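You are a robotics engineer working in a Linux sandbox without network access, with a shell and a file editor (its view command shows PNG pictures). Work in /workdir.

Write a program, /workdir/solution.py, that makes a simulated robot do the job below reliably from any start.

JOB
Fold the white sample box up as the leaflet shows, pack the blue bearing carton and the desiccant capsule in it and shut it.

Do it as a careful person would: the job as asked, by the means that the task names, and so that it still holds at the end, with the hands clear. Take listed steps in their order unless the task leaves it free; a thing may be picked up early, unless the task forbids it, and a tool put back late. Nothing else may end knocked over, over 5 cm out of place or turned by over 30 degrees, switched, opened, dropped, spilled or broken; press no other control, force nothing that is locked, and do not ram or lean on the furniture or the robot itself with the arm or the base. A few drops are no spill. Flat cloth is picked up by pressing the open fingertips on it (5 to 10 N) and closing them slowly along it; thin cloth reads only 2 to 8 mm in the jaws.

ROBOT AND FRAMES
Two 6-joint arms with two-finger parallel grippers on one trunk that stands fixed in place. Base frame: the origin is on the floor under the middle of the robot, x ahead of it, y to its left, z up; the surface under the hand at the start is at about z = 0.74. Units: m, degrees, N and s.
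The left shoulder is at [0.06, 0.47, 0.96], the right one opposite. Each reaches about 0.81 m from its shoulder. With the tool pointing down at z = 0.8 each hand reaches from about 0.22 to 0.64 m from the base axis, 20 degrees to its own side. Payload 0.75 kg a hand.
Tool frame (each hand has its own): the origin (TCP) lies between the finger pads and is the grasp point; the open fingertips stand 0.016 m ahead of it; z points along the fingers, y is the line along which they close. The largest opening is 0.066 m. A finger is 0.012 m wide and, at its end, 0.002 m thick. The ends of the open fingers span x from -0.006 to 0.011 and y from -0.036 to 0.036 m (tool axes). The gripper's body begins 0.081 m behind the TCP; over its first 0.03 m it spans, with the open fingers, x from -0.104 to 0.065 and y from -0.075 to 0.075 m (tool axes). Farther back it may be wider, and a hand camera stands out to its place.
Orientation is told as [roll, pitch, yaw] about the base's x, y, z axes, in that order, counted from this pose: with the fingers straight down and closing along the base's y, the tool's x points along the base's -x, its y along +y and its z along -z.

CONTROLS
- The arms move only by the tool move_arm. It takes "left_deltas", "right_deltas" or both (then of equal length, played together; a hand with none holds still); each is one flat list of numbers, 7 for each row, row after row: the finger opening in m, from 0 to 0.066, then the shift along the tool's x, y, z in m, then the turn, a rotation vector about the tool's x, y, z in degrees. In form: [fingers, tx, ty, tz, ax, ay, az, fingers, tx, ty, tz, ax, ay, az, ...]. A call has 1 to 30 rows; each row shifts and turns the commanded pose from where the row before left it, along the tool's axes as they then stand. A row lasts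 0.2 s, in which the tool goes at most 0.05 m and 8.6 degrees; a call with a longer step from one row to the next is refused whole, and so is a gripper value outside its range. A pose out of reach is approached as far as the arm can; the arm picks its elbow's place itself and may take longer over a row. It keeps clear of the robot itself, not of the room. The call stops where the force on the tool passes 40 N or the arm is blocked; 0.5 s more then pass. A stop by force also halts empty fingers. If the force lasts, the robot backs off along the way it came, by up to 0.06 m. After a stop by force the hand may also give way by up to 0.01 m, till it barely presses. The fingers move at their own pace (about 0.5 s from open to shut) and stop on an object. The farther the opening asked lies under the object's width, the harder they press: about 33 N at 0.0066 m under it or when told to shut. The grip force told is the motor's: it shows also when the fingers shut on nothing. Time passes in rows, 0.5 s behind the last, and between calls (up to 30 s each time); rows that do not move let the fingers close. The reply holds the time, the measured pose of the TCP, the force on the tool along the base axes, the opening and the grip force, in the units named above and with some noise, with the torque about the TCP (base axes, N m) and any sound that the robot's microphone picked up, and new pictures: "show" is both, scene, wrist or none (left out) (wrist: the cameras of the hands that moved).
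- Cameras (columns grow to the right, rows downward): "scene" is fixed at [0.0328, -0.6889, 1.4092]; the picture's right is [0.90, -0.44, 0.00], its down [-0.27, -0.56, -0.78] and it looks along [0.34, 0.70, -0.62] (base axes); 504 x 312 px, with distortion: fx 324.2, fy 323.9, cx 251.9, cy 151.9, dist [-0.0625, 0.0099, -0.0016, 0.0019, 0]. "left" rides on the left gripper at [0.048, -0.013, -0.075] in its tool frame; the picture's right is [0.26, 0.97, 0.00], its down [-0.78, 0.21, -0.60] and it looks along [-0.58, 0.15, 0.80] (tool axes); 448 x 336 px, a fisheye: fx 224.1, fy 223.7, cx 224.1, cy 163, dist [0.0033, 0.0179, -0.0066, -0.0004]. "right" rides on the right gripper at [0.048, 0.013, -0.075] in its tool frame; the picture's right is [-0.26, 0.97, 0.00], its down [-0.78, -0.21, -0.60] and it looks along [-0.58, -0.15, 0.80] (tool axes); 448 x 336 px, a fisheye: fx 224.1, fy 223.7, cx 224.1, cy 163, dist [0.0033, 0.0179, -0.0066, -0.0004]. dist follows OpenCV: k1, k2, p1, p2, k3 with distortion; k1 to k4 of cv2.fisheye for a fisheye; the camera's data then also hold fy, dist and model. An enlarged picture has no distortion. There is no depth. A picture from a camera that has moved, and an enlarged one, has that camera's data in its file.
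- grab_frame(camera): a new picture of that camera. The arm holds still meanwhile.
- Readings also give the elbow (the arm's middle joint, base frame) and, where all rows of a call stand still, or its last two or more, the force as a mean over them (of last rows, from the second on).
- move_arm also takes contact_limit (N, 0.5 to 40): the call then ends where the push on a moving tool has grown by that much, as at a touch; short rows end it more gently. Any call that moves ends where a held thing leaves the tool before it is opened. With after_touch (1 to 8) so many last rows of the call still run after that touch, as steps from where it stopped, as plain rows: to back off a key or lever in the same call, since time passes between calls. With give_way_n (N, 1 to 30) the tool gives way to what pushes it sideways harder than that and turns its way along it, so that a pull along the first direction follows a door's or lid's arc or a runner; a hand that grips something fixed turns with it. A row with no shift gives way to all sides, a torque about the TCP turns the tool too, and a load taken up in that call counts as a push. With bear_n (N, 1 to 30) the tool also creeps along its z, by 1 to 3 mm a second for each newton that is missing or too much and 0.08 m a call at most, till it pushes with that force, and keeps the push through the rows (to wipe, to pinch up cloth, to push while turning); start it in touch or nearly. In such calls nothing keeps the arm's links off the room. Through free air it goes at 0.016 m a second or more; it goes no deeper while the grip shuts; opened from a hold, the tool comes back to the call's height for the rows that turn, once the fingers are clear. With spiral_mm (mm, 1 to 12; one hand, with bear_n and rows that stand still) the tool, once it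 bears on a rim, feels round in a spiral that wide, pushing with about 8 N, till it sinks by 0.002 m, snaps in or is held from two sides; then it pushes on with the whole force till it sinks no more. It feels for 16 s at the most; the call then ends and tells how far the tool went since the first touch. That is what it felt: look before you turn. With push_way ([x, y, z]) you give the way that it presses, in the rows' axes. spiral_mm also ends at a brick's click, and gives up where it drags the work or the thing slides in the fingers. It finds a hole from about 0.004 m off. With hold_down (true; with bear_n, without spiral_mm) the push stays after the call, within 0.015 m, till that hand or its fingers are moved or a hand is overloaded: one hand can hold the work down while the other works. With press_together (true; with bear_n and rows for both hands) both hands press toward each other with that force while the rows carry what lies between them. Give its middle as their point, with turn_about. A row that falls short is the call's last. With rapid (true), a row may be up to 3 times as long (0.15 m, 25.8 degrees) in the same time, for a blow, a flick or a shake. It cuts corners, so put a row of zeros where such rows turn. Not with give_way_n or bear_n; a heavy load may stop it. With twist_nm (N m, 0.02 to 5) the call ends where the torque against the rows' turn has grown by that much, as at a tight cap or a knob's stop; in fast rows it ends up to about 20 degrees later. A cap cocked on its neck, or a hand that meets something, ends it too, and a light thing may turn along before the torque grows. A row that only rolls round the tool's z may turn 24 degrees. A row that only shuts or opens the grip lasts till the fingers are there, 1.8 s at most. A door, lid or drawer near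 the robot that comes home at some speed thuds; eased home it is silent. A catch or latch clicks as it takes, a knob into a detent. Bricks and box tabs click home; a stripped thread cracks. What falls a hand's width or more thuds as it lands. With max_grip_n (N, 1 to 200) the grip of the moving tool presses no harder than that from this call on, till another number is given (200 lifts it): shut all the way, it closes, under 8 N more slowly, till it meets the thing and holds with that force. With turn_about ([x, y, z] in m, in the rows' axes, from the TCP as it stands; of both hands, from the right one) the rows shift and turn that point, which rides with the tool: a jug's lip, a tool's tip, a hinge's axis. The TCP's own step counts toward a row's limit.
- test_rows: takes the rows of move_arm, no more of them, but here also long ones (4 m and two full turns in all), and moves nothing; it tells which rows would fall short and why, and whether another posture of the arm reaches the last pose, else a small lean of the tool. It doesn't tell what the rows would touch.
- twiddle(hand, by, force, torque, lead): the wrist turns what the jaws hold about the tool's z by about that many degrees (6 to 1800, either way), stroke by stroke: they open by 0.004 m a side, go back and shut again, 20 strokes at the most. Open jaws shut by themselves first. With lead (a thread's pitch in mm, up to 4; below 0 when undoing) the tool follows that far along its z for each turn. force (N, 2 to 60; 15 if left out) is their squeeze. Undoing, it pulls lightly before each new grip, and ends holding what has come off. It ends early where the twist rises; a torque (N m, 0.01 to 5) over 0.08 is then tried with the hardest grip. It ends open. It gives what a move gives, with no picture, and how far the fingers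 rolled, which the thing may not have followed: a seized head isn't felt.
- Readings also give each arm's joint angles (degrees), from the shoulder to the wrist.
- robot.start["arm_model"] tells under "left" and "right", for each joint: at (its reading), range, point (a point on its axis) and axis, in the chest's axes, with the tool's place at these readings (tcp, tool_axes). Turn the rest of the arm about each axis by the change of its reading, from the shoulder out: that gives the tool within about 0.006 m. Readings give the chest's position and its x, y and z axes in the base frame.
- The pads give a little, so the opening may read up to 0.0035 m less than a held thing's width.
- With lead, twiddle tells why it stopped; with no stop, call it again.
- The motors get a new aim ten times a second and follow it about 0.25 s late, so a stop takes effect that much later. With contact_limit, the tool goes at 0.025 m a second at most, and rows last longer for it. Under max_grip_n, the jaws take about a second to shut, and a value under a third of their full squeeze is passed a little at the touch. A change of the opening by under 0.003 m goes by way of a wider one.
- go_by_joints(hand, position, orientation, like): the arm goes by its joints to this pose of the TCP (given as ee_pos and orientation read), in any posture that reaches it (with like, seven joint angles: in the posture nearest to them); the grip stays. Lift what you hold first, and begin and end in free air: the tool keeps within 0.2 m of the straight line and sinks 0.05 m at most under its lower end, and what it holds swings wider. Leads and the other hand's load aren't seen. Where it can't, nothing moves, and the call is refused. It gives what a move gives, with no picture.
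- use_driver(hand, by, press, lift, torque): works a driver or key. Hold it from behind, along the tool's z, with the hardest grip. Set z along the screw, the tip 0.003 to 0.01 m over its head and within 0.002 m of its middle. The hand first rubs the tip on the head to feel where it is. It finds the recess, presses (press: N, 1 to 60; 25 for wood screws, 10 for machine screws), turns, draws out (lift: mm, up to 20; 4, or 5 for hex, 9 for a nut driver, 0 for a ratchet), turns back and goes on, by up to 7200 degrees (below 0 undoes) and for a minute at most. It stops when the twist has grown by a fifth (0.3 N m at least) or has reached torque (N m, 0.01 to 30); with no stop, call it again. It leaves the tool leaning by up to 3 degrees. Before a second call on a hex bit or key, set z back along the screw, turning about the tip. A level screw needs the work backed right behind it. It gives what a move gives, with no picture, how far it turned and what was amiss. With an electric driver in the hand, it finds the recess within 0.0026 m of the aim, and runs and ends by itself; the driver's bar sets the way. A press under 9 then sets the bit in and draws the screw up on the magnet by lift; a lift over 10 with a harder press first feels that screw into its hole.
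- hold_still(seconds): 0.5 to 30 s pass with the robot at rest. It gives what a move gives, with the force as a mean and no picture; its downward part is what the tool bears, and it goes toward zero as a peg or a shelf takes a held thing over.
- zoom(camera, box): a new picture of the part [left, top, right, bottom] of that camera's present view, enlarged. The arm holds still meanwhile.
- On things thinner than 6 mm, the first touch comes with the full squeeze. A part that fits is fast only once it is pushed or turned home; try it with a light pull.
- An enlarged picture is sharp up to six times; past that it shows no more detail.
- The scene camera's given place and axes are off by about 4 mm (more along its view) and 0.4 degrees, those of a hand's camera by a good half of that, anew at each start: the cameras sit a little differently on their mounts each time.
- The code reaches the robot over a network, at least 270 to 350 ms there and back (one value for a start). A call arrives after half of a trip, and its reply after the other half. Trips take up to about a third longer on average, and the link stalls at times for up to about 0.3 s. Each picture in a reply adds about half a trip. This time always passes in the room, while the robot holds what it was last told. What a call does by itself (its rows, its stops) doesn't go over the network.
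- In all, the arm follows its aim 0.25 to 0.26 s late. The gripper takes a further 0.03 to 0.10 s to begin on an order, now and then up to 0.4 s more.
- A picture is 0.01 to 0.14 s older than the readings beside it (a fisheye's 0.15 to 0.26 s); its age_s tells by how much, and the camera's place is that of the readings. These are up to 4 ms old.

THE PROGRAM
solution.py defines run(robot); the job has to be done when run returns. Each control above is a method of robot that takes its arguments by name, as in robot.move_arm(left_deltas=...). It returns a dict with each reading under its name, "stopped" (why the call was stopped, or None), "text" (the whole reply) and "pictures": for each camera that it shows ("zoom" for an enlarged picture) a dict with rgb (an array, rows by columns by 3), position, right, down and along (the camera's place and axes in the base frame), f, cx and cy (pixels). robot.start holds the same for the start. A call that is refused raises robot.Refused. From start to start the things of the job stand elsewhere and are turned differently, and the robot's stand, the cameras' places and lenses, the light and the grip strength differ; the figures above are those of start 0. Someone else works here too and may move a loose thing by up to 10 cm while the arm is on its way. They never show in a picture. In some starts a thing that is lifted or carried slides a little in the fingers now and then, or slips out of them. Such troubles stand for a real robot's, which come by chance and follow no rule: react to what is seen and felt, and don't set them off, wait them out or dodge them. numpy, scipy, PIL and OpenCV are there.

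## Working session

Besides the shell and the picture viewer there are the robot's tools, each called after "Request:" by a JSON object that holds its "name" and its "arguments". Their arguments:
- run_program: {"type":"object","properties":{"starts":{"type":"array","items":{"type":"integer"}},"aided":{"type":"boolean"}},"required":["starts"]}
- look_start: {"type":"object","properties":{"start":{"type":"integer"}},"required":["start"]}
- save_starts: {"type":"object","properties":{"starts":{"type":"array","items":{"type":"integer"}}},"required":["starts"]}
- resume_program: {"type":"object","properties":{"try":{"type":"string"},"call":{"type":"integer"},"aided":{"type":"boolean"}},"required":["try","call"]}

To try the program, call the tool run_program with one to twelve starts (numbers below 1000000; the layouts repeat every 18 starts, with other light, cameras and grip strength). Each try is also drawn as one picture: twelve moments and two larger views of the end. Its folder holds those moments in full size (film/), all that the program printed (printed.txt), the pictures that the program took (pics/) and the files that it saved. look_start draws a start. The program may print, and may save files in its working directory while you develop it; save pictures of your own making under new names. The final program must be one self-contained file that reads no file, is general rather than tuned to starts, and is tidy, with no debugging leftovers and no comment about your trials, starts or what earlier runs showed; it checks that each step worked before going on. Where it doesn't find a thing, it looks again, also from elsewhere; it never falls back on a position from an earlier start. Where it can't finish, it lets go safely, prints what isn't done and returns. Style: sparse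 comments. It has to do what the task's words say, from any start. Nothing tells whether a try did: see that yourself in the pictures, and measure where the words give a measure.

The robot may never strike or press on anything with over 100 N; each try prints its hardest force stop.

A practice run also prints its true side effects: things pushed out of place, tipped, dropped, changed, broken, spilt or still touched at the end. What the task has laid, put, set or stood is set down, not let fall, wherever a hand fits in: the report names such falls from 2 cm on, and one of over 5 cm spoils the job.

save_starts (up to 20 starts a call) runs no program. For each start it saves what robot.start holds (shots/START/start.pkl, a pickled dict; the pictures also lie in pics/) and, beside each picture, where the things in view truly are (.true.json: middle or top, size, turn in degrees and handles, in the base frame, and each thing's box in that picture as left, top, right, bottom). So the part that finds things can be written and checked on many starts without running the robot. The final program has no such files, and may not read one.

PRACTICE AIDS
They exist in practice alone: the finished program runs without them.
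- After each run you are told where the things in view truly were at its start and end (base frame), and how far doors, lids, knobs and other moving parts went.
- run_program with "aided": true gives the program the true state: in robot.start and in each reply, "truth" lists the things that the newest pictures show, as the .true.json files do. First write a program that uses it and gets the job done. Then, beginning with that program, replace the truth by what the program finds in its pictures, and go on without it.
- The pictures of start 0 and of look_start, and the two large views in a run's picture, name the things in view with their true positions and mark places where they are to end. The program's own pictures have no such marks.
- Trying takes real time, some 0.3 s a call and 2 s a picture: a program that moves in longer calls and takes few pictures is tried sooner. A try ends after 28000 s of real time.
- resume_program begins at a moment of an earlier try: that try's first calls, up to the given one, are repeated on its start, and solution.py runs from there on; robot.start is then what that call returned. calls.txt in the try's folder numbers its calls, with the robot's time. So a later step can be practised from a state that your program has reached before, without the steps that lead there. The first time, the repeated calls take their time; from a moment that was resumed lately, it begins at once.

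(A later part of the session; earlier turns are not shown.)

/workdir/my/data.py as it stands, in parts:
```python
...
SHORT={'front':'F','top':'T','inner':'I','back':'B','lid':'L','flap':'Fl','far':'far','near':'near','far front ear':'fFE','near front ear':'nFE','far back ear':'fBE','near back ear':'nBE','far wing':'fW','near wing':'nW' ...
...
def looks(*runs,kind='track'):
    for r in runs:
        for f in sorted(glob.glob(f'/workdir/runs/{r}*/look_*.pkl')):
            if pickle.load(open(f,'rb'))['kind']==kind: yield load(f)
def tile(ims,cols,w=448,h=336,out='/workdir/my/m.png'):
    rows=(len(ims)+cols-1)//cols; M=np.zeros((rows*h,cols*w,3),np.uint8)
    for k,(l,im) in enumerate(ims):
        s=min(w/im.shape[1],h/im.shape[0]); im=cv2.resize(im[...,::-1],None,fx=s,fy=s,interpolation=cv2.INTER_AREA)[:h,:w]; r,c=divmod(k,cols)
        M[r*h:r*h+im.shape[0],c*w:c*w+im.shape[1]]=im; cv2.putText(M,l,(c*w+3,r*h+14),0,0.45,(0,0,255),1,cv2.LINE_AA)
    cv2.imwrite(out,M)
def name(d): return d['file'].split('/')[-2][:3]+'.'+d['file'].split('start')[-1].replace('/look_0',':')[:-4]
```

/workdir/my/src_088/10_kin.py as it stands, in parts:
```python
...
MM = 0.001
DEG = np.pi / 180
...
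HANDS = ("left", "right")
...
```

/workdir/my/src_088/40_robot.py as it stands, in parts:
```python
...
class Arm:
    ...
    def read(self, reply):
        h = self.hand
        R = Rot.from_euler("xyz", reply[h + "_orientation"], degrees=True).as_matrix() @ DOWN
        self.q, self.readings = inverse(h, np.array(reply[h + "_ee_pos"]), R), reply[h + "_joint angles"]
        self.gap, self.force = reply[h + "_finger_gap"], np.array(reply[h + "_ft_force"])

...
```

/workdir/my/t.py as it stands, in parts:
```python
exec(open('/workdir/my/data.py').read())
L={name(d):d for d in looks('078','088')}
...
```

```bash
cd /workdir && cat src/60_job.py
```

```text
# ---------------------------------------------------------------- the job

SIDES = {"far": 1, "near": -1}
OWN_SIDE = {"left": 1, "right": -1}
SIDE_HINGE, SIDE_WIDTH = 76.5, 48.7
HOLD = 14.0


def arc(first, last, step=15.0):
    return np.linspace(first, last, int(np.ceil(abs(last - first) / step)) + 1)


def cos(a):
    return np.cos(a * DEG)


def sin(a):
    return np.sin(a * DEG)


class Folder:
    """The moves that fold the box."""

    def __init__(self, robot):
        self.rig = Rig(robot)
        self.box = None

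    def at(self, p, R, gap=0.0, finger=None, force=(0, 0, 0)):
        """A pose in the box frame (mm). With finger, p is for the fingertip that lies toward that direction."""
        p = vec(*p)
        if finger is not None:
            p = p - R[:, 1] * np.sign(R[:, 1] @ finger) * gap / 2
        if p[2] - abs(R[2, 1]) * gap / 2 < -2:
            raise Trouble("a fingertip would be under the table")
        return Pose(self.box.at(*p), self.box.R @ R, gap * MM, self.box.R @ vec(*force))

    def move(self, hand, path, **how):
        return self.rig.move(**how, **{hand: path})

    def go(self, hand, pose, height=90):
        """Up, across and down to a pose, with the fingertips at least that many mm over the table on the way."""
        here = self.rig.arms[hand].goal.but(force=np.zeros(3))
        near = np.linalg.norm((here.p - pose.p)[:2]) < 0.03 and np.linalg.norm(rotvec(here.R @ pose.R.T)) < 20 * DEG
        z = max(TABLE + height * MM * (not near), min(here.p[2], pose.p[2]))
        rise, over = [q.shifted(EZ * max(0, z - q.p[2])) for q in (here, pose)]
        arm = self.rig.arms[hand]
        midway = rise.toward(over, 0.5).but(R=forward(hand, (arm.joints(rise) + arm.joints(over)) / 2)[1])
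        self.move(hand, [here, rise, midway, over, pose], free=True)

    def stand_by(self, hand):
        s = OWN_SIDE[hand]
        self.go(hand, Pose((0.3, s * 0.27, TABLE + 0.2), aim(0), OPEN))

    def hold(self, hand, pose):
        """Comes down on the box with shut fingers and presses it on the table."""
        touch, here = pose.but(force=np.zeros(3)), self.rig.arms[hand].goal
        if np.linalg.norm(here.p - pose.p) < 0.03:
            self.move(hand, [here.but(force=np.zeros(3)).shifted(EZ * 0.008), touch.shifted(EZ * 0.01)], step=10)
        else:
            self.go(hand, touch.shifted(EZ * 0.015))
        self.move(hand, [touch, pose], step=5)

    def drag(self, x, y, yaw):
        """Slides the blank with a finger of each hand pressed on it, till the one that trails has come far enough."""
        start, goal = vec(self.box.x, self.box.y, self.box.yaw), vec(x, y, yaw * DEG)
        back = -105 if self.box.x > 0.33 else -60

        def fingers(t, z=3, force=0.0):
            box = Box(*start + (goal - start) * t)
            left, right = box.at(0, 140, z), box.at(0, back, z)
            out = (left - SHOULDER["left"])[:2]
            lean = unit(out) * np.interp(np.linalg.norm(out), [0.55, 0.75], [18, 48])
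            return {"left": Pose(left, aim(90, *lean), 0, -EZ * force), "right": Pose(right, aim(0, 0, 15), 0, -EZ * force)}

        for hand, pose in fingers(0, 18).items():
            self.go(hand, pose)
        self.rig.move(step=5, **{h: [fingers(0)[h], fingers(0, force=7)[h]] for h in HANDS})
        began = {h: arm.pose.p for h, arm in self.rig.arms.items()}
        ways = {h: fingers(1)[h].p - fingers(0)[h].p for h in HANDS}
        longest = max(map(np.linalg.norm, ways.values()))
        sent = come = 0.0
        while (1 - come) * longest > 0.002 and (sent - come) * longest < 0.035:
            stages = [fingers(t, force=7) for t in np.linspace(sent, sent + 1 - come, 5)[1:]]
            self.rig.move(step=7, turn=3, rest=1, **{h: [stage[h] for stage in stages] for h in HANDS})
            sent += 1 - come
            come = min((self.rig.arms[h].pose.p - began[h]) @ way / (way @ way)
                       for h, way in ways.items() if np.linalg.norm(way) > longest / 2)
        eased = {h: arm.goal.but(p=np.r_[arm.pose.p[:2], arm.goal.p[2]]) for h, arm in self.rig.arms.items()}
        self.rig.move(step=10, **{h: [p, p.but(force=np.zeros(3)).shifted(EZ * 0.03)] for h, p in eased.items()})
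        self.box.x, self.box.y, self.box.yaw = goal

    def pull(self, x, y, yaw):
        """Slides the box by its rolled front wall."""
        def pose(z, gap):
            return self.at((0, 78.2, z), aim(0), gap)

        self.go("left", pose(62, 36), height=70)
        self.move("left", [pose(22, 36), pose(22, 0)], step=12, rest=1)
        self.box.x, self.box.y, self.box.yaw = x, y, yaw * DEG
        self.move("left", pose(23, 0), step=12, turn=3, rest=1)
        self.move("left", [pose(23, 30), pose(66, 30)], step=12)

    def beside(self, s, x, y, z, lean=6, push=0.0, lift=0.0, gap=66, away=1):
        """The right hand with its outer finger at a side wall, pushing inward and lifting."""
        return self.at((s * x, y, z), aim(-90, -s * lean, away), gap, s * EX, (-s * push, 0, lift))

    def brace(self, s, y, push=0.0):
        return self.at((-s * 22, y, 3), aim(0, 0, -40), force=(s * push, 0, -HOLD))

    def crease_side(self, side):
        """Lifts the far edge of the blank by friction, with the card behind that side's crease held down."""
        y, edge = -5, SIDE_HINGE + SIDE_WIDTH
        if side == "far":
            hinge, top, push, step = SIDE_HINGE, 40, 10, 3
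            held = lambda force: self.brace(1, 25, force / 2)
        else:
            hinge, top, push, step = -SIDE_HINGE, 31, 7, 6
            held = lambda force: self.at((-106, 20, 3), aim(0, -12, -20), force=(force / 3, 0, -12))

        def pose(x, z, push=0.0, lift=0.0):
            return self.beside(1, x, y, z, push=push, lift=lift)

        def on_edge(a, push):
            r = edge - hinge
            return pose(hinge + r * cos(a) - 0.6, max(0, r * sin(a) - 2), push * cos(a), 100 / r - push * sin(a))

        self.go("right", pose(edge + 6, 15), height=70)
        self.hold("left", held(0))
        self.move("right", [pose(edge + 6, 0), pose(edge + 6, 0, 0, -1.5), pose(edge, 0, 3, -1.5)], step=5)
        ramp = np.linspace(3, push, 4)
        self.rig.move(right=[pose(edge, 0, f, -3) for f in ramp], left=[held(f) for f in ramp])
        self.move("right", [on_edge(a, push) for a in arc(2, top, 7)], step=step)
        self.note("hooked")
        self.rig.move(right=[on_edge(a, 2) for a in arc(top, 6, 7)] + [pose(edge + 8, 22), pose(edge + 8, 40)],
                      left=held(0), step=10)
        self.move("left", held(0).but(force=np.zeros(3)).shifted(EZ * 0.025), step=5)

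    def raise_side(self, side):
        """Pushes a side wall far past upright, twice: a crease keeps only about half of its bend."""
        s, y, start = SIDES[side], -5, min(self.box.angles[side], 72)

        def on_edge(a, push, clear=0.0):
            below = np.clip(SIDE_WIDTH * sin(a) - 2, 0, 7 + a / 18)
            return self.beside(s, SIDE_HINGE + SIDE_WIDTH * cos(a) - below * 0.2 + clear, y,
                               SIDE_WIDTH * sin(a) - below, push=push * cos(a / 2), lift=push / 3)

        def on_face(a, push):
            return self.beside(s, SIDE_HINGE + 41 * cos(a) + 1.4 * sin(a), y, 1.4 + 41 * sin(a) - 1.4 * cos(a),
                               np.interp(a, [120, 160], [12, 6]), push * sin(a), push * cos(a), 30,
                               np.interp(a, [120, 150], [8, 15]))

        self.go("right", on_edge(start, 0, 8), height=70)
        self.hold("left", self.brace(s, 25))
        self.move("right", [on_edge(start, 3)] + [on_edge(a, 4) for a in arc(start + 4, 76)], step=5)
        self.note("72")
        for top, push in ((150, 8), (160, 13)):
            press = [on_face(135 + (top - 135) * t, 3 + (push - 3) * t) for t in np.linspace(0, 1, int(push * 0.7))[1:]]
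            self.move("right", [on_face(a, 3) for a in arc(85, 135)] + press, step=8, rest=1)
            self.note("over")
            self.move("right", [on_face(a, 0) for a in arc(130, 65, 22)], step=12)
        self.move("right", self.beside(s, 105, y, 70, 10, gap=30))
        self.box.angles[side] = 85

    def fold_ear(self, hand, side, end):
        """Sweeps an ear round its crease, nearly onto its side wall, with the outer one of the open fingers."""
        s, e = SIDES[side], 1 if end == "front" else -1
        a = self.box.angles[side]
        up, inward = vec(s * cos(a), 0, sin(a)), vec(-s * sin(a), 0, cos(a))

        def pose(b, clear=5.0, z=29):
            along, ahead = e * EY * cos(b) + inward * sin(b), unit((inward * cos(b) - e * EY * sin(b)) * vec(1, 1, 0))
            p = vec(s * SIDE_HINGE, e * 78.2, 1.4) + along * 39
            p = p + up * (z - p[2]) / up[2] - ahead * clear
            return self.at(p, aim(90 * e, -s * np.interp(b, [0, 130], [8, -3]), -(16 + 7 * s) if e > 0 else 22), 40, s * EX, ahead * (b > 0))

        start = min(self.box.angles[f"{side} {end} ear"], 45)
        self.go(hand, pose(start, 11 + 20 * cos(a)), height=75)
        self.move(hand, [pose(b) for b in arc(start + 10, 160)], step=8, rest=1)
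        self.note("ear over")
        back = [pose(b).but(force=np.zeros(3)) for b in arc(135, 55, 20)]
        self.move(hand, back + [back[-1].shifted(EZ * 0.055)], step=15)
        self.box.angles[f"{side} {end} ear"] = 80

    def straighten_side(self, hand, side, y):
        s, a = SIDES[side], self.box.angles[side]

        def pose(x, push=0.0):
            return self.at((s * x, y, 32), aim(90 * np.sign(y), -s * 6, -(16 + 7 * s) * np.sign(y)), 45, s * EX, (-s * push, 0, 0))

        clear = SIDE_HINGE + SIDE_WIDTH * cos(a) + 9
        self.go(hand, pose(clear), height=75)
        self.move(hand, [pose(81, 2)], step=8, rest=1)
        self.move(hand, [pose(clear - 6), pose(clear - 6).shifted(EZ * 0.05)], step=12)

    def prise(self, end):
        """Lifts an end of the blank by friction on its cut edge, till it stays high enough for a finger to get under."""
        hand, e, edge, r, push, top, tilt = (("left", 1, 185.9, 52, 7, 60, 0) if end == "front" else
                                             ("right", -1, 324.7, 200, 4.5, 38, 1))

        def pose(y, z, push=0.0, lift=0.0, a=0):
            return self.at((0, e * (edge + y), z), aim(0, 0, -e * (10 + a * tilt)), 66, e * EY, (0, -e * push, lift))

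        self.go(hand, pose(7, 15), height=75)
        self.move(hand, [pose(7, 0), pose(7, 0, 0, -1.5), pose(0, 0, 3, -1.5)], step=5)
        lifting = [pose(r * cos(a) - r, r * sin(a) - 1.5, push * (1 - a / 105), 50 / r, a) for a in arc(top / 4, top, top / 4)]
        self.move(hand, [pose(0, 0, 4, -1 - push), pose(0, 0, push, -1 - push), pose(0, 3, push)] + lifting, step=4, turn=3)
        self.note("prised")
        self.move(hand, [pose(r * cos(a) - r + out, r * sin(a), a=top) for a, out in ((top * 0.65, 5), (top * 0.55, 35))], step=8)

    def scoop(self, e, x, y, z, force=(0, 0, 0), yaw=0):
        """An open hand laid low at one end of the box, so that its lower finger is a ramp; y counts outward."""
        return self.at((x, e * y, z), aim(yaw, 0, -54 * e), 66, e * EY, vec(*force) * (1, e, 1))

    def swung(self, e, hinge, a, r, force=0.0):
        return self.scoop(e, 0, hinge + r * cos(a), 1.4 + r * sin(a), (0, -force * sin(a), force * cos(a)))

    def raise_front(self):
        self.go("left", self.scoop(1, 0, 212, 12), height=25)
        self.move("left", [self.scoop(1, 0, y, z, (0, -f, f / 2)) for y, z, f in
                           ((205, 2, 0), (174, 2, 0), (168, 11, 1), (155, 20, 2))], step=5)
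        self.note("under")
        self.move("left", [self.swung(1, 81.6, a, 60, 2) for a in arc(28, 94)], step=8)
        self.note("90")
        self.move("left", [self.swung(1, 81.6, a, r) for a, r in ((60, 62), (35, 70), (18, 125), (25, 140))], step=15)
        self.box.angles["front"] = 45

    def on(self, panel, p, gap, angles=None, yaw=0, slant=0, force=(0, 0, 0)):
        """The jaws round a panel from the lid's free end; p in mm on the flat blank, the creases at those angles."""
        R, t = self.box.copy(angles).frames()[panel]
        return Pose(t + R @ vec(*p) * MM, R @ rz(slant * DEG) @ aim(yaw, 0, 90), gap * MM, R @ vec(*force))

    def raise_back(self):
        def held(back, lid, gap=0, y=-268, pull=0.0):
            return self.on("lid", (0, y, 0), gap, {"back": back, "lid": lid}, force=(0, -pull, 0))

        self.go("right", self.scoop(-1, 0, 350, 12), height=25)
        self.move("right", [self.scoop(-1, 0, 300, 12), self.swung(-1, 81.6, 15, 200), self.swung(-1, 81.6, 30, 187)], step=12)
        self.note("under")
        self.move("right", [held(15, 22, 30), held(15, 22)], step=12, rest=1)
        self.note("pinched")
        self.move("right", [held(a, np.interp(a, [15, 60], [22, 4]), pull=3) for a in arc(25, 92)], step=15, rest=1)
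        self.note("90")
        self.move("right", [held(a, 4) for a in arc(80, 40)] + [held(40, 4, 45), held(40, 4, 45, -345)], step=20)
        self.box.angles.update(back=40, lid=5)

    def fold_wing(self, side):
        """Takes a wing by its corner and turns it as far as the finger on its inside allows."""
        s, wing, start = SIDES[side], side + " wing", self.box.angles[side + " wing"]
        slant = 15 + 5 * s

        def held(a, gap=0, out=0):
            return self.on(wing, (s * (100 + out * sin(slant)), -250 - out * cos(slant), 0), gap, {wing: a}, 90 + 90 * s, slant * s)

        self.go("right", held(start, 50, 45), height=200)
        self.move("right", [held(start, 50), held(start)], step=15, rest=1)
        self.note("gripped")
        self.move("right", [held(a) for a in arc(start + 10, 122 + slant)], step=10, rest=1)
        self.note("over")
        self.move("right", [held(a) for a in arc(120, 65)] + [held(65, 20), held(65, 20, 45)], step=15)
        self.box.angles[wing] = 68

    def flatten_wing(self, side):
        """With one finger behind the lid, wipes the wing inward with the other and pinches it flat."""
        s, wing = SIDES[side], side + " wing"

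        def pose(a, y=-250, clear=0.0, shut=False):
            behind = np.interp(a, [45, 90, 135, 180], [12, 11, 7.5, 1.4]) + clear
            x, z = vec(71.9, 0) + 29 * vec(cos(a), sin(a)) + behind * vec(sin(a), -cos(a))
            gap = max(z, 4) + 2
            return self.on("lid", (s * x, y, gap / 2 - 2), 0 if shut else gap, force=(-2 * s * sin(a) * (not clear), 0, 0))

        start = self.box.angles[wing]
        self.go("right", pose(start, -295, 10).but(gap=0.05), height=150)
        self.move("right", [pose(start, clear=10).but(gap=0.05), pose(start, clear=5)], step=15)
        self.note("beside")
        self.move("right", [pose(a) for a in arc(start + 10, 160)] + [pose(175, shut=True)], step=6, rest=3)
        self.note("flat")
        self.move("right", [pose(a, clear=2) for a in arc(150, 70, 20)] + [pose(70, -295, 5)], step=15)
        self.box.angles[wing] = 90

    def fold_flap(self):
        def held(a, gap=0, out=0):
            lowered = {n: self.box.angles[n] * np.interp(a, [0, 100], [1, 0.6]) for n in ("back", "lid")}
            return self.on("flap", (0, -297 - out, 0), gap, lowered | {"flap": a})

        start = self.box.angles["flap"]
        self.go("right", held(start, 50, 45), height=200)
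        self.move("right", [held(start, 50), held(start)], step=15, rest=1)
        self.move("right", [held(a) for a in arc(start + 10, 115)], step=12, rest=1)
        self.note("flap")
        self.move("right", [held(a) for a in arc(100, 50)] + [held(50, 30), held(50, 30, 55)], step=15)
        self.box.angles["flap"] = 55

    def roll_front(self):
        """Folds the wall's top and the inner wall down with one finger while the other keeps the front wall upright."""
        foot, bent = vec(81.6, 1.4), self.box.angles["top"] + self.box.angles["inner"]

        def way(a):
            return vec(cos(a), sin(a))

        def on_inner(wall, heading, r, clear=0.0):
            top = wall + np.interp(heading - wall, [0, 30, 65, 115, 170], [0, 12, 40, 85, 85])
            return foot + 49.1 * way(wall) + 6.7 * way(top) + r * way(heading) + (1.4 + clear) * way(heading - 90)

        def by_inner(wall, clear=0.0):
            tip = on_inner(wall, wall + np.interp(bent, [25, 60], [0, 60]), 28, clear)
            return self.at((0, *(tip + 26 * way(-58))), aim(0, 0, -58), 52, force=(0, -1, 0))

        def by_front(wall, gap=66):
            tip = foot + 36 * way(wall) + 1.4 * way(wall - 90)
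            return self.at((0, *(tip - gap / 2 * way(-56))), aim(0, 0, -56), gap, force=(0, -1.5, 0))

        def jaws(heading, r, lean, wall, inward, down):
            """One fingertip on the inner wall, r mm from its crease; the other just outside the front wall."""
            tip = on_inner(wall, heading, r)
            outer = way(min(wall, 88) - 90)
            gap = min(66, ((foot - tip) @ outer + 1.4) / (way(-lean) @ outer))
            return self.at((0, *(tip + way(-lean) * gap / 2)), aim(0, 0, -lean), gap, force=(0, -inward, -down))

        start = max(self.box.angles["front"], 42)
        if bent < 55:
            self.go("left", by_inner(start).shifted(self.box.R @ vec(0, 55, 5 + bent / 4) * MM), height=75)
            self.move("left", [by_inner(start, 8)] + [by_inner(a) for a in arc(start, 90)], step=10)
            path = [jaws(130, 36, 55, 92, 2.3, 2.8), jaws(150, 40, 48, 92, 1.6, 2.8), jaws(148, 26, 48, 90, 1, 3),
                    jaws(148, 12, 48, 90, 1, 5)]
        else:
            self.go("left", by_front(start - 12).shifted(self.box.R @ vec(0, 55, 28) * MM), height=75)
            self.move("left", [by_front(a) for a in arc(start - 12, 88)], step=10)
            path = [by_front(88, gap) for gap in (56, 46, 38)]
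        # Pressed close to the two creases, the card bends at the upper one; pressed far out, at the inner one.
        self.move("left", path + [jaws(165, 12, 46, 90, 1, 8), jaws(190, 12, 42, 90, 1, 9)], step=3.5, turn=3)
        self.note("top")
        self.move("left", [jaws(182, 28, 30, 88, 1, 3), jaws(185, 42, 20, 88, 1, 3), jaws(203, 42, 12, 88, 1, 3),
                           jaws(222, 42, 5, 89, 0, 3), jaws(240, 43, 0, 90, 0, 3)], step=4, turn=3)
        self.note("down")

    def pinch_front(self):
        """Squeezes the inner wall home by its lower edge, then works it down till its tabs click in their slots."""
        def pose(gap, z, down=0.0):
            return self.at((0, 83.5 - max(gap, 10) / 2, z), aim(0), gap, force=(0, 0, -down))

        for down in (3, 7, 0):
            self.move("left", [pose(29, 5, down)] * 3 + [pose(gap, 6) for gap in (24, 20, 15, 0)], step=4, rest=2)
            self.note("pinched")
            if self.rig.left.gap < 0.012:
                break
        else:
            self.move("left", [self.at((0, 72, z), aim(0), 66) for z in (10, 10, 10, 60)], step=10)
            self.box.angles.update(front=52, top=45, inner=45)
            raise Trouble("the inner wall does not come home")
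        for down in (16, 20, 20):
            self.move("left", [pose(13, 6), pose(13, 19), pose(13, 17)] + [pose(0, 17)] * 3 + [pose(0, 17, down)] * 3
                      + [pose(7, 17, 10)] * 3, step=5)
            self.note(f"worked down {self.rig.clicks}")
            if self.rig.clicks >= 2:
                break
        self.move("left", [self.at((0, 78, z), aim(0), 26) for z in (10, 66)], step=15)
        self.box.angles.update(front=90, top=80, inner=100)

    def seat_tabs(self):
        def pose(z, force=0.0):
            return self.at((0, 76.5, z), aim(90), force=(0, 0, -force))

        self.go("left", pose(62), height=66)
        self.move("left", [pose(53)] + [pose(52, f) for f in arc(3, 18, 2.5)], step=4, rest=1)
        self.note("seated")
        self.move("left", [pose(52), pose(70)], step=10)
        self.box.angles.update(top=90, inner=90)

    def behind_lid(self, back, lid, u, force=(0, 0)):
        """The right hand's upper finger on the outside of the lid, u mm from its crease; the lower one behind the box."""
        def way(a):
            return vec(-cos(a), sin(a))

        tip = vec(-81.6, 1.4) + 49.1 * way(back) + u * way(back + lid) + 1.4 * way(back + lid - 90)
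        lean = min(54, np.arccos(np.clip((tip[0] + 84.5) / 62, 0, 1)) / DEG)
        return self.at((0, *(tip - 31 * vec(cos(lean), sin(lean)))), aim(0, 0, lean), 62, force=(0, *force))

    def pushing_lid(self, back, lid, u, more=0.0):
        force = (110 / u if lid > 25 else 110 / (u + 49)) + more
        return self.behind_lid(back, lid, u, force * vec(sin(back + lid), cos(back + lid)))

    def lower_lid(self):
        back, lid = self.box.angles["back"], self.box.angles["lid"]
        self.hold("left", self.at((0, 77, 52), aim(0, 0, -40), force=(0, -1, -10)))
        self.go("right", self.behind_lid(back - 8, lid, 195), height=200)
        rising = [self.pushing_lid(back + (90 - back) * t, lid + max(22 - lid, 0) * t, u)
                  for t, u in ((0.18, 125), (0.5, 100), (0.74, 75), (1, 55))]
        self.move("right", [self.behind_lid(back - 5, lid, 140)] + rising, step=12)
        self.move("right", [self.pushing_lid(90, a, 52) for a in arc(max(lid, 22), 42, 10)], step=5, turn=3, rest=1)
        self.box.angles.update(back=90, lid=42)

    def tuck_flap(self):
        """A fingertip on the flap's face bends it in and goes down with it, while the right hand lowers the lid."""
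        def on_flap(lid, flap, clear=0.0):
            R, t = self.box.copy({"back": 90, "lid": lid, "flap": flap}).frames()["flap"]
            push = 0 if clear else np.interp(flap, [50, 110], [0.5, 3])
            return Pose(t + R @ vec(0, -310, -3.5 - clear) * MM, self.box.R @ aim(0, 0, -45), 0, R @ EZ * push)

        lean = aim(0, 0, -45)
        self.move("left", [self.at((0, 77, 54), lean), self.at((0, 105, 75), lean), self.at((0, 105, 165), lean),
                           on_flap(42, 52, 14)], step=20)
        stages = ((43, 55, 0), (46, 75, 0), (51, 92, 1), (58, 101, 2), (67, 103, 3))
        self.rig.move(left=[on_flap(lid, flap) for lid, flap, _ in stages],
                      right=[self.pushing_lid(90, lid + 1, 52, more) for lid, _, more in stages], step=4, turn=2)
        self.note("pushed")
        self.rig.move(left=[on_flap(74, 101), on_flap(79, 98)],
                      right=[self.pushing_lid(90, a, 52, 4) for a in (76, 83)], step=3, turn=2, rest=1)
        self.note("in")
        self.move("left", [self.at((0, 90, 64), lean), self.at((0, 95, 100), lean)], step=6)
        self.box.angles.update(lid=88, flap=90)
        self.note("left away")

    def press_lid(self):
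        """One finger presses the lid down till the other meets the top of the front wall."""
        def pose(z, force=0.0):
            return self.at((0, 61, z), aim(0), 32, force=(0, 0, -force))

        self.move("left", [pose(100), pose(75, 1), pose(52, 5)], step=5, rest=2)
        self.note("pressed")
        here = self.rig.right.goal.but(force=np.zeros(3))
        self.move("right", [here.shifted(self.box.R @ vec(0, -0.02, 0.02)), here.shifted(self.box.R @ vec(0, -0.05, 0.08))], step=10)
        self.note("right away")
        self.move("left", [pose(60), pose(110)], step=6)
        self.note("released")
```

```bash
cd /workdir && cat my/dev.py build.py; cat my/after.sh my/tail.sh my/l3.sh
```

```text
# dev helpers (appended by build.py in practice only)
import pickle, os, glob, time, sys
np.set_printoptions(suppress=True, precision=3, linewidth=200)
TRUTH={'front':'front wall','top':'wall top','inner':'inner wall','back':'back wall','lid':'lid','flap':'lid flap','far':'left side','near':'right side','far front ear':'left front ear','near front ear':'right front ear','far back ear':'left back ear','near back ear':'right back ear','far wing':'left lid wing','near wing':'right lid wing'}
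SHORT={'front':'F','top':'T','inner':'I','back':'B','lid':'L','flap':'Fl','far':'far','near':'near','far front ear':'fFE','near front ear':'nFE','far back ear':'fBE','near back ear':'nBE','far wing':'fW','near wing':'nW'}
class Spy:
    def __init__(s, robot, n0=0):
        s.r=robot; s.start=robot.start; s.Refused=robot.Refused; s.n=n0; s.truth={}; s.fresh={}; s.seen={}; s.clock=0; s.pics=[]; s.note(robot.start)
    def note(s, r):
        s.clock=r.get('clock',s.clock)
        if r.get('truth'):
            s.fresh={t['name']:t for t in r['truth']}; s.truth.update(s.fresh); s.seen.update(s.fresh)
    def __getattr__(s, name):
        f=getattr(s.r,name)
        def g(**k):
            if name=='move_arm': s.seen={}
            r=f(**k); s.n+=1; s.note(r); s.last=r
            if not MOCK and name=='move_arm' and JOB.box:
                try:
                    rig=JOB.rig; out=''
                    for h in HANDS:
                        a=copy.copy(rig.arms[h]); a.read(r); b=JOB.box
                        out+=f" |{h[0]}{'*' if h+'_deltas' in k else ' '}{b.local(a.pose.p).round()} e{(b.R.T@(a.pose.p-a.goal.p)/MM).round()} g{a.gap/MM:.0f} F{(b.R.T@a.force).round()}".replace('. ',' ').replace('.]',']').replace('  ',' ')
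                    pickle.dump((s.n,([f.name for f in __import__('traceback').extract_stack()],r.get('stopped')),{h:(a.commanded,a.sag.copy(),a.lag.copy(),h+'_deltas' in k) for h,a in rig.arms.items()},{n:v for n,v in r.items() if n not in('pictures','truth','text')}),open('wrench.pkl','ab'))
                    fr=[f.name for f in __import__('traceback').extract_stack()[:-1] if f.filename.endswith('solution.py') and f.name not in('move','play','_mv','run','experiment','<lambda>','achieve','bend','whole','g')]
                    open('log.txt','a').write(f"{'>'.join(fr[-2:])} {say_truth(s) if s.truth else s.n}{out} {r.get('stopped') or ''}\n")
                    open('text.txt','a').write(f"--- {s.n}\n{r.get('text','')[:1500]}\n")
                except Exception as e: open('log.txt','a').write(f'{s.n} {e!r}\n')
            for key in r:
                if 'sound' in key or 'heard' in key or 'short' in key or 'click' in key: print('   ##',key,r[key] if not isinstance(r[key],dict) else '')
            return r
        return g
def true_box(spy):
    T=spy.truth; b=T['white sample box']; yaw=wrap((b['yaw']-180)*DEG)
    est=[]
    for n,full in TRUTH.items():
        t=spy.fresh.get('white sample box '+full)
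        if t and n in('front','back','top','inner','lid','flap','far','near'):
            a=PANELS[n][2]; est.append(wrap(np.arctan2(t['axis'][1],t['axis'][0])-np.arctan2(a[1],a[0])-yaw))
    if est: yaw+=np.clip(np.mean(est),-.5*DEG,.5*DEG)
    return Box(b['centre'][0],b['centre'][1],yaw,{n:T['white sample box '+f]['now'] for n,f in TRUTH.items() if 'white sample box '+f in T})
def say_truth(spy):
    b=true_box(spy); t=spy.truth['white sample box']
    return f"[{spy.n}|{spy.clock:.0f}s] box {b.x:.3f} {b.y:.3f} z{t['centre'][2]:.3f} {b.yaw/DEG:.1f} tilt{t['tilt']} "+' '.join(f"{SHORT[n]}={a:.0f}"+('' if 'white sample box '+TRUTH[n] in spy.fresh else '?') for n,a in b.angles.items() if abs(a)>=1)
def save(job,name):
    spy=job.rig.robot; job.rig.robot=None
    pickle.dump((spy.n,spy.truth,dump(job)),open(f'ck_{name}.pkl','wb')); job.rig.robot=spy
    open('log.txt','a').write(f'CHECKPOINT {name} call {spy.n}\n')
def dump(o,memo=None):
    memo={} if memo is None else memo
    if isinstance(o,(list,tuple)): return type(o)(dump(v,memo) for v in o)
    if isinstance(o,dict): return {k:dump(v,memo) for k,v in o.items()}
    if type(o).__name__ in globals() and hasattr(o,'__dict__') and not callable(o):
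        if id(o) not in memo:
            memo[id(o)]=d={'__class__':type(o).__name__}; d.update({k:dump(v,memo) for k,v in vars(o).items() if not(type(o).__name__=='View' and isinstance(v,np.ndarray) and v.size>5000)})
        return memo[id(o)]
    return o
def undump(o,memo):
    if isinstance(o,(list,tuple)): return type(o)(undump(v,memo) for v in o)
    if isinstance(o,dict):
        if '__class__' not in o: return {k:undump(v,memo) for k,v in o.items()}
        if id(o) not in memo:
            c=globals()[o['__class__']]; memo[id(o)]=x=c.__new__(c); x.__dict__.update({k:undump(v,memo) for k,v in o.items() if k!='__class__'})
        return memo[id(o)]
    return o
def load(robot,run,name):
    here=os.getcwd().split('_')[-1] if 'start' in os.getcwd() else 'start'+os.environ.get('START','*')
    n,truth,d=pickle.load(open(glob.glob(f'/workdir/runs/{run}_{here}/ck_{name}.pkl')[0],'rb'))
    job=undump(d,{}); job.rig.robot=Spy(robot,n); job.rig.robot.truth=truth|job.rig.robot.truth
    return job
def snap(job,label,cams=(),zoom=True):
    spy=job.rig.robot; k=len(spy.pics)
    if zoom:
        v=job.scene; c=job.box.at(0,0,30); u=v.project(c); r=0.21*v.focal[0]/np.linalg.norm(c-v.p)
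        b=np.clip([u[0]-r,u[1]-r*.62,u[0]+r,u[1]+r*.62],0,[503,311,503,311])
        p=spy.zoom(camera='scene',box=[int(x) for x in b])['pictures']['zoom']; spy.pics.append((label,p['rgb']))
    for c in cams: spy.pics.append((label,spy.grab_frame(camera=c)['pictures'][c]['rgb']))
def tips(job):
    out=''
    for h,a in job.rig.arms.items():
        out+=f" {h[0]}:{job.box.local(a.pose.p).round(1)} e{(job.box.R.T@(a.pose.p-a.goal.p)/MM).round(1)} g{a.gap/MM:.1f} F{(job.box.R.T@a.force).round()}"
    return out
def sheet(spy,cols=4):
    if not spy.pics: return
    ims=spy.pics[-16:]; rows=(len(ims)+cols-1)//cols; M=np.zeros((rows*313,cols*450,3),np.uint8)
    for k,(l,im) in enumerate(ims):
        s=min(450/im.shape[1],313/im.shape[0]); im=cv2.resize(im[...,::-1],None,fx=s,fy=s,interpolation=cv2.INTER_AREA)[:313,:450]; r,c=divmod(k,cols)
        M[r*313:r*313+im.shape[0],c*450:c*450+im.shape[1]]=im; cv2.putText(M,l,(c*450+3,r*313+15),0,0.55,(0,0,255),2)
    cv2.imwrite('sheet.png',M); cv2.imwrite('/workdir/my/sheet.png',M)
def run(robot):
    import traceback
    global SPY
    SPY=None
    try: experiment(robot)
    except Exception: print(' < '.join(f'{f.name}:{f.lineno}' for f in traceback.extract_tb(sys.exc_info()[2])[::-1]),repr(sys.exc_info()[1])[:400])
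    if SPY: sheet(SPY)
MOCK=False
def resume(robot,run,name):
    global SPY,JOB
    JOB=job=load(robot,run,name); SPY=job.rig.robot
    if not hasattr(job.rig.left,'readings'):
        for a in job.rig.arms.values(): a.read(robot.start); a.sag=SAG.copy()
        job.rig.anchor()
    return job,job.rig,job.box
def finger(p,R,gap,s,force=(0,0,0)):
    return Pose(p-R[:,1]*s*gap/2,R,gap,force)
def fing(job,h):
    a=job.rig.arms[h]; P=a.pose; b=job.box; z=b.R.T@P.R[:,2]
    return f"{h[0]}+{b.local(P.p+P.R[:,1]*a.gap/2).round(1)} -{b.local(P.p-P.R[:,1]*a.gap/2).round(1)} lean{(np.arcsin(z[:2])/DEG).round(1)} g{a.gap/MM:.1f} F{(b.R.T@a.force).round()}"
def close_up(job,label,h,s=0,r=45):
    spy=job.rig.robot; gap=job.rig.arms[h].gap; sy=1 if h=='right' else -1
    d=TIP+EY*s*gap/2-vec(.048,.013*sy,-.075); c=np.array([[-.26*sy,.97,0],[-.78,-.21*sy,-.6],[-.58,-.15*sy,.8]])@d
    u=c[:2]/np.hypot(*c[:2])*np.arctan2(np.hypot(*c[:2]),c[2])*224+(224,163)
    p=spy.zoom(camera=h,box=[int(x) for x in (u[0]-r,u[1]-r*.7,u[0]+r,u[1]+r*.7)])['pictures']['zoom']; spy.pics.append((label,p['rgb']))
    print(label,say_truth(spy) if spy.truth else '','\n   ',fing(job,h))
def ang(job,*names):
    spy=job.rig.robot
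    return ' '.join(f"{SHORT[n]}={spy.truth['white sample box '+TRUTH[n]]['now']}"+('' if 'white sample box '+TRUTH[n] in spy.fresh else '?') for n in names)


USE_TRUTH={'box':True,'items':True}
FULL={'carton':'blue bearing carton','capsule':'desiccant capsule'}
def truth_box(job):
    t=true_box(job.rig.robot); R,d=getattr(job,'offset',(0,vec(0,0)))
    return Box(*((rz(R)@vec(t.x,t.y,0))[:2]+d),t.yaw+R,t.angles)
def truth_item(job,name):
    t=job.rig.robot.truth.get(FULL[name])
    if t is None: return None
    R,d=getattr(job,'offset',(0,vec(0,0)))
    return vec(*((rz(R)@vec(*t['centre']))[:2]+d),t['yaw']*DEG+R)
def pack_view(v): return {k:x for k,x in vars(v).items() if k in 'rgb size focal centre model dist told_p told_R p R hand q arms'.split()}
def record(kind,views,**k):
    if MOCK or not SPY.truth: return
    n=len(glob.glob('look_*.pkl'))
    pickle.dump(dict(kind=kind,call=SPY.n,views=[pack_view(v) for v in views],truth=vars(truth_box(JOB)),fresh=list(SPY.seen),
        items={m:truth_item(JOB,m) for m in FULL},held={h:bool(a.goal.force.any()) for h,a in JOB.rig.arms.items()},**k),open(f'look_{n:03d}.pkl','wb'))
def log(t): open('log.txt','a').write(t+'\n')
OWN={n:globals().get(n) for n in ('track','find_blank','locate_item','spot_item','bare_table')}
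def track(box,views,hinges,*a,**k):
    record('track',views,prior=vars(box),hinges=hinges)
    if MOCK: return box
    if USE_TRUTH['box']:
        return truth_box(JOB)
    r=OWN['track'](box,views,hinges,*a,**k); b=r[0] if isinstance(r,tuple) else r
    if b is None: log('^track None')
    else:
        t=truth_box(JOB) if SPY.truth else Box()
        if SPY.truth: log(f'^err {(b.x-t.x)/MM:.1f} {(b.y-t.y)/MM:.1f} {(b.yaw-t.yaw)/DEG:.1f} '+' '.join(f'{SHORT[n]}:{b.angles[n]-t.angles[n]:.0f}' for n in HINGES if abs(b.angles[n]-t.angles[n])>2.5))
        else: log(f'^seen {b.x:.3f} {b.y:.3f} {b.yaw/DEG:.1f} '+' '.join(f'{SHORT[n]}={b.angles[n]:.0f}' for n in HINGES if abs(b.angles[n])>2))
    return r
def find_blank(views,*a):
    record('blank',views)
    if MOCK and JOB.box: return JOB.box
    return true_box(SPY) if USE_TRUTH['box'] or MOCK else OWN['find_blank'](views,*a)
def locate_item(name,view,near,*a):
    record('locate',[view],name=name,near=near)
    if MOCK: return near
    r=truth_item(JOB,name) if USE_TRUTH['items'] else OWN['locate_item'](name,view,near,*a)
    log(f'^locate {name} {r} true {truth_item(JOB,name)}'); return r
def spot_item(name,views,*a):
    if name=='carton': record('spot',views)
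    if MOCK: return MOCK_ITEMS.get(name,truth_item(JOB,name))
    r=truth_item(JOB,name) if USE_TRUTH['items'] else OWN['spot_item'](name,views,*a)
    log(f'^spot {name} {r} true {truth_item(JOB,name)}'); return r
def bare_table(*a): return True if USE_TRUTH['items'] or MOCK else OWN['bare_table'](*a)
MOCK_ITEMS={}
def surveyed(job):
    if not SPY.truth or MOCK: return
    t=true_box(SPY); b=job.box; R=b.yaw-t.yaw; job.offset=(R,vec(b.x,b.y)-(rz(R)@vec(t.x,t.y,0))[:2])
    log(f'^offset {(b.x-t.x)/MM:.1f} {(b.y-t.y)/MM:.1f} {R/DEG:.1f} tips {len(job.rig.calibration.tips)}')
Job.surveyed=surveyed
def note(job,label,cams=None):
    if cams is not None: snap(job,label,[c for c in cams if c!='scene'],'scene' in cams)
    log(f'^{label}')
Folder.note=note
def whole(robot,run=None,after=None,until=None):
    global SPY,JOB
    if run: job=resume(robot,run,after)[0]
    else: SPY=Spy(robot); JOB=job=Job(SPY)
    steps=job.steps(); names=[n for n,_ in steps]
    for n,f in steps[names.index(after)+1 if run else 0:names.index(until)+1 if until else None]:
        f(); save(job,n)
    print('DONE')
import sys,glob
s=''.join(open(f).read() for f in sorted(glob.glob('/workdir/src/*.py')))
if len(sys.argv)>1:
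    s+='\n'+open('/workdir/my/dev.py').read()+'\n'+open(sys.argv[1]).read()
open('/workdir/solution.py','w').write(s.rstrip()+'\n')
compile(s,'solution.py','exec')
#!/bin/bash
# one line per finished step of the newest N runs
for d in $(ls -dt runs/* | head -${1:-1} | tac); do echo == $d; grep -v '^\^\(sight\|spot\|locate\|hooked\|over\|72\)' $d/log.txt | python3 -c "
import sys,re
last='';extra=''
for l in sys.stdin:
    l=l.strip()
    if l.startswith('^after') or l.startswith('CHECK') or l.startswith('^offset'):
        t=re.sub(r' \|l.*','',last); t=re.sub(r' z0\.74[0-3]| tilt0|^[a-z_>]* |box |\|\d+s','',t)
        t=re.sub(r' F=(88|89|90)\?? T=(88|89|90|91)\?? I=(88|89|90|91)\??| [fn][FB]E=(88|89|90)\??| (far|near)=(88|89|90)\??| \w+=-?[12]\??(?= |$)','',t)
        print(l.replace('^after ','') if not l.startswith('^after') else t+' < '+l[7:],extra); extra=''
    elif l.startswith('^err') or l.startswith('^track') or l.startswith('^seen'): extra+=' '+l[1:]
    elif not l.startswith('^'):
        last=l
        if 'stopped' in l: extra+=' STOP:'+l.split()[0]+l.split()[1][:4]+(' force' if 'force' in l else ' lost' if 'left the' in l else ' ?')
"; done
#!/bin/bash
# calls whose caller matches a pattern, newest run: tail.sh PATTERN [N] [dir]
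d=${3:-$(ls -dt runs/* | head -1)}
tr '\n' '~' < $d/log.txt | sed 's/~\^/ ^/g' | tr '~' '\n' | grep -E "^[a-z_>]*($1) " | head -${2:-20} | sed -E 's/ z0\.74[0-3]| tilt0|box |\|[0-9]+s//g; s/ [a-zA-Z]+=-?[01]\?? / /g; s/ [a-zA-Z]+=-?[01]\?? / /g; s/ F=(88|89|90)\?? T=(88|89|90|91)\?? I=(88|89|90|91)\??//; s/ [fn][FB]E=(88|89|90|-[0-9]+)\??//g; s/ (far|near)=(88|89|90)\??//g; s/\[ +/[/g; s/  +/ /g; s/^[a-z_]*>//; s/stopped in (row [0-9]+)[^:]*: (the [a-z]+).*/STOP \1 \2/; s/ \|[lr] \[[^|]*F\[[^]]*\]//' | cut -c1-200
#!/bin/bash
d=${2:-$(ls -dt runs/* | head -1)}
tr '\n' '~' < $d/log.txt | sed 's/~\^/ ^/g' | tr '~' '\n' | sed -E 's/ z0\.74[0-3]| tilt0|box |\|[0-9]+s//g; s/ [fn]BE=-[0-9]+\??//g; s/ [fn]W=-?[01]\??//g; s/\[ +/[/g; s/  +/ /g; s/ \|r \[[^|]*F\[[^]]*\]//; s/stopped in (row [0-9]+)[^:]*: (the [a-z]+).*/STOP \1 \2/' | cut -c1-230 | tail -${1:-20}
```

```bash
cd /workdir && cat > my/t2.py <<'E'
exec(open('/workdir/my/data.py').read())
for d in looks('077','078','079','082','088'):
    t=d['truth'];p=d['prior']
    print(name(d),d['call'],''.join(h[0] for h in HANDS if d['held'][h]) or '-',[SHORT[h] for h in d['hinges']],f"d {(p.x-t.x)/MM:.0f} {(p.y-t.y)/MM:.0f} {(p.yaw-t.yaw)/DEG:.0f}",' '.join(f"{SHORT[n]}={a:.0f}"+('' if any(n2.endswith(dict(front='front wall',top='wall top',inner='inner wall',back='back wall',lid='box lid',flap='lid flap',far='left side',near='right side').get(n,n.replace('far','left').replace('near','right').replace('wing','lid wing'))) for n2 in d['fresh']) else '?') for n,a in t.angles.items() if abs(a)>2))
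E
python3 my/t2.py
```

```text
077.11:06 60 - [] d 0 0 0 
077.11:07 71 - [] d 14 8 13 
077.11:08 82 - [] d -1 -2 4 
077.11:09 93 - [] d -1 -2 3 
077.11:11 136 - ['near'] d 1 -0 2 near=7
077.11:12 147 - [] d -1 -2 3 near=7
077.11:13 160 - ['near'] d -0 -1 2 near=9
077.11:14 171 - [] d -1 -4 3 near=9
077.11:15 184 - ['far'] d 6 -3 3 far=9? near=9
077.11:16 195 - [] d 3 -4 4 far=9? near=9
077.11:17 206 - [] d 2 -5 3 far=9? near=9
077.11:18 219 - ['far'] d 3 -5 1 far=36? near=9
077.11:19 232 - ['far'] d 7 -4 4 far=38? near=9
077.11:20 243 - [] d 2 -5 3 far=38? near=9
077.11:21 256 - ['far'] d 6 -2 5 far=39? near=9
077.11:22 267 - [] d 2 -6 3 far=39? near=9
077.11:23 280 - ['far'] d 7 -2 4 far=39? near=9
077.11:24 291 - [] d 4 -4 4 far=39? near=9
077.11:25 302 - [] d 2 -3 3 far=39? near=9
077.11:26 315 - ['far'] d 8 -2 5 far=40? near=9
077.13:06 57 - [] d 0 0 0 
077.13:07 69 - [] d -23 8 6 
077.13:08 80 - [] d -10 4 2 
077.13:09 91 - [] d -8 2 1 
077.13:10 102 - [] d -5 1 1 
077.13:12 143 - [] d -5 1 1 
077.13:13 156 - ['near'] d 2 -2 2 near=7
077.13:14 169 - ['near'] d -0 -3 0 near=9
077.13:15 182 - ['far'] d 6 -4 2 far=12? near=9
077.13:16 193 - [] d -1 -4 3 far=12? near=9
077.13:17 206 - ['far'] d 4 -6 0 far=37? near=9
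077.13:18 219 - ['far'] d 7 -5 3 far=38? near=9
077.13:19 230 - [] d 1 -4 3 far=38? near=9
077.13:20 243 - ['far'] d 7 -7 2 far=38? near=9
077.13:21 254 - [] d 0 -4 3 far=38? near=9
077.13:22 267 - ['far'] d 7 -6 2 far=38? near=9
077.13:23 278 - [] d 1 -4 3 far=38? near=9
077.13:24 291 - ['far'] d 6 -3 3 far=38? near=9
077.4:06 57 - [] d 0 0 0 
077.4:07 69 - [] d -12 15 2 
077.4:08 80 - [] d -9 9 1 
077.4:09 91 - [] d -9 10 1 
077.4:10 102 - [] d -9 8 0 
077.4:11 113 - [] d -8 7 0 
077.4:13 154 - [] d -7 8 0 
077.4:14 165 - [] d -7 7 0 
077.4:15 176 - [] d -6 7 0 
077.4:16 189 - ['near'] d 1 5 1 near=10
077.4:17 202 - ['far'] d 8 -6 2 far=11? near=10
077.4:18 213 - [] d 1 2 2 far=11? near=10
077.4:19 226 - ['far'] d 5 -6 1 far=39? near=10
077.4:20 237 - [] d 2 -3 2 far=39? near=10
077.4:21 250 - ['far'] d 5 -2 4 far=40? near=10
077.4:22 261 - [] d 5 -5 4 far=40? near=10
077.4:23 272 - [] d 2 -0 3 far=40? near=10
077.4:24 285 - ['far'] d 7 -3 4 far=40? near=10
077.4:25 296 - [] d 1 -6 3 far=40? near=10
077.4:26 309 - ['far'] d 8 -4 3 far=40? near=10
077.4:27 320 - [] d -1 -0 3 far=40? near=10
077.4:28 333 - ['far'] d 7 -3 3 far=40? near=10
078.11:00 136 - ['near'] d 1 1 2 near=7
078.11:01 148 - [] d -0 -5 2 near=7
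078.11:02 161 - ['far'] d 6 -3 2 far=10? near=8
078.11:03 174 l ['far'] d 1 1 1 far=84 fFE=-23 fBE=-23 near=8
078.11:04 186 - [] d -2 -1 1 far=84 fFE=-23 fBE=-23 near=8
078.11:05 199 l ['near'] d -4 -3 0 far=84 fFE=-23 fBE=-23 near=87 nFE=-36 nBE=-36
078.11:06 211 - [] d -2 -2 0 far=84 fFE=-23 fBE=-23 near=86 nFE=-36 nBE=-36
078.11:07 220 r ['fFE', 'far'] d -0 -1 -1 far=78 fFE=83 fBE=-23 near=86 nFE=-36 nBE=-36
078.11:08 227 r ['nFE', 'near'] d -1 0 0 far=78 fFE=83 fBE=-23 near=82 nFE=90 nBE=-36
078.11:09 234 r ['near'] d 0 0 0 far=78 fFE=83 fBE=-23 near=87 nFE=90 nBE=-36
078.11:10 241 r ['far'] d 0 0 0 far=84 fFE=83 fBE=-23 near=87 nFE=90 nBE=-36
078.11:11 249 r ['F', 'T', 'I'] d -1 1 0 T=5? I=14 far=84 fFE=83 fBE=-23 near=87 nFE=90 nBE=-36
078.11:12 257 r ['F', 'T', 'I'] d 0 0 0 F=44 T=8 I=16 far=83 fFE=83 fBE=-23 near=87 nFE=90 nBE=-36
078.11:13 271 - ['F', 'T', 'I'] d 4 20 -2 F=50 T=23 I=64 far=84 fFE=83 fBE=-20 near=87 nFE=89 nBE=-37
078.11:14 285 - ['F', 'T', 'I'] d -3 -1 0 F=53 T=23 I=64 far=82 fFE=83 fBE=-20 near=82 nFE=90 nBE=-37
078.11:15 299 - ['F', 'T', 'I'] d -2 -1 0 F=53 T=23 I=64 far=83 fFE=83 fBE=-20 near=83 nFE=88 nBE=-37
078.11:16 316 - ['F', 'T', 'I'] d 5 14 -1 F=53 T=23 I=70 far=84 fFE=83 fBE=-19 near=87 nFE=89 nBE=-35
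079.11:00 270 r ['F', 'T', 'I'] d 0 3 1 F=36 T=23 I=59 far=84 fFE=83 fBE=-23 near=87 nFE=89 nBE=-36
079.11:01 282 r ['F', 'T', 'I'] d 0 1 0 F=35 T=23 I=61 far=84 fFE=83 fBE=-23 near=87 nFE=89 nBE=-36
079.11:02 296 - ['F', 'T', 'I'] d 2 -1 -1 F=46 T=19 I=70 far=84 fFE=83 fBE=-23 near=87 nFE=89 nBE=-36
079.11:03 317 r ['F', 'T', 'I'] d -3 3 1 F=51 T=27 I=72 far=84 fFE=83 fBE=-23 near=87 nFE=88 nBE=-36
082.11:00 274 - ['F', 'T', 'I'] d 1 -2 -1 F=50 T=40 I=41 far=83 fFE=83 fBE=-23 near=87 nFE=89 nBE=-36
082.11:01 290 r ['F', 'T', 'I'] d -5 2 1 F=52 T=50 I=64 far=85 fFE=83 fBE=-23 near=87 nFE=88 nBE=-36
082.11:02 298 - ['F', 'T', 'I'] d 0 1 0 F=52 T=49 I=64 far=85 fFE=83 fBE=-23 near=87 nFE=88 nBE=-36
082.11:03 308 - ['F', 'T', 'I'] d -1 -2 0 F=51 T=49 I=64 far=84 fFE=83? fBE=-23 near=87 nFE=88 nBE=-36
088.11:00 276 r ['F', 'T', 'I'] d -1 0 -1 F=89 T=90 I=89 far=89 fFE=90 fBE=-23 near=90 nFE=90 nBE=-36
088.11:01 286 l ['fBE'] d -1 0 1 F=89 T=90 I=89 far=89 fFE=90? fBE=88 near=90 nFE=90 nBE=-36
088.11:02 293 l ['nBE'] d 0 0 0 F=89 T=90 I=89 far=89 fFE=90? fBE=88 near=90 nFE=90 nBE=90
088.11:03 302 l ['B', 'L'] d -1 -1 -1 F=89 T=90 I=89 L=8 far=89 fFE=90? fBE=88 near=89 nFE=90 nBE=90
088.11:04 311 l ['B', 'L'] d 0 0 -1 F=89 T=90 I=89 B=29 L=13 far=89 fFE=90? fBE=88 near=89 nFE=90 nBE=90
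088.11:05 319 l ['fW', 'B', 'L'] d 0 1 1 F=89 T=90 I=89 B=29 L=12 far=89 fFE=90? fBE=88 fW=69? near=89 nFE=90 nBE=90
088.11:06 327 l ['fW', 'B', 'L'] d 4 2 3 F=89 T=90 I=89 B=30 L=12 far=89 fFE=90? fBE=88 fW=92? near=89 nFE=90 nBE=90
088.11:07 335 l ['nW', 'B', 'L'] d -1 -1 -1 F=89 T=90 I=89 B=29 L=9 Fl=-9 far=89 fFE=90? fBE=88 fW=92? near=89 nFE=90 nBE=90 nW=66
088.11:08 343 l ['nW', 'B', 'L'] d -5 -2 -4 F=89 T=90 I=89 B=27 L=12 Fl=-8 far=89 fFE=90? fBE=88 fW=92? near=89 nFE=90 nBE=90 nW=93
088.11:09 351 l ['Fl', 'B', 'L'] d 0 0 0 F=89 T=90 I=89 B=19 L=12 Fl=54 far=89 fFE=90? fBE=88 fW=92? near=89 nFE=90 nBE=90 nW=93
088.11:12 367 - [] d 0 1 0 F=89 T=90 I=89 B=19 L=12 Fl=54 far=89 fFE=90? fBE=88 fW=92 near=89 nFE=90? nBE=90 nW=93
088.11:15 382 - [] d 0 0 0 F=89 T=90 I=89 B=19 L=12 Fl=54 far=89 fFE=90? fBE=88 fW=92 near=89 nFE=90? nBE=90 nW=93
088.11:17 402 - ['B', 'L', 'Fl'] d 1 -3 -1 F=89 T=91 I=89 B=88 L=93 Fl=86 far=89 fFE=90? fBE=89 fW=91 near=89 nFE=90? nBE=89 nW=92
```

```bash
cd /workdir && cat > my/t3.py <<'E'
exec(open('/workdir/my/data.py').read())
L={name(d):d for d in looks('077','078','079','082','088')}
ims=[]
for n in sys.argv[1:]:
    for v in L[n]['views']: ims.append((n,v.rgb)); print(v.rgb.shape,end=' ')
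tile(ims,3,600,450)
E
python3 my/t3.py 078.11:02 078.11:08 088.11:07
```

```text
(313, 504, 3) (336, 448, 3) (336, 448, 3) (313, 504, 3) (336, 448, 3) (336, 448, 3) (313, 504, 3) (336, 448, 3) (336, 448, 3) 
```

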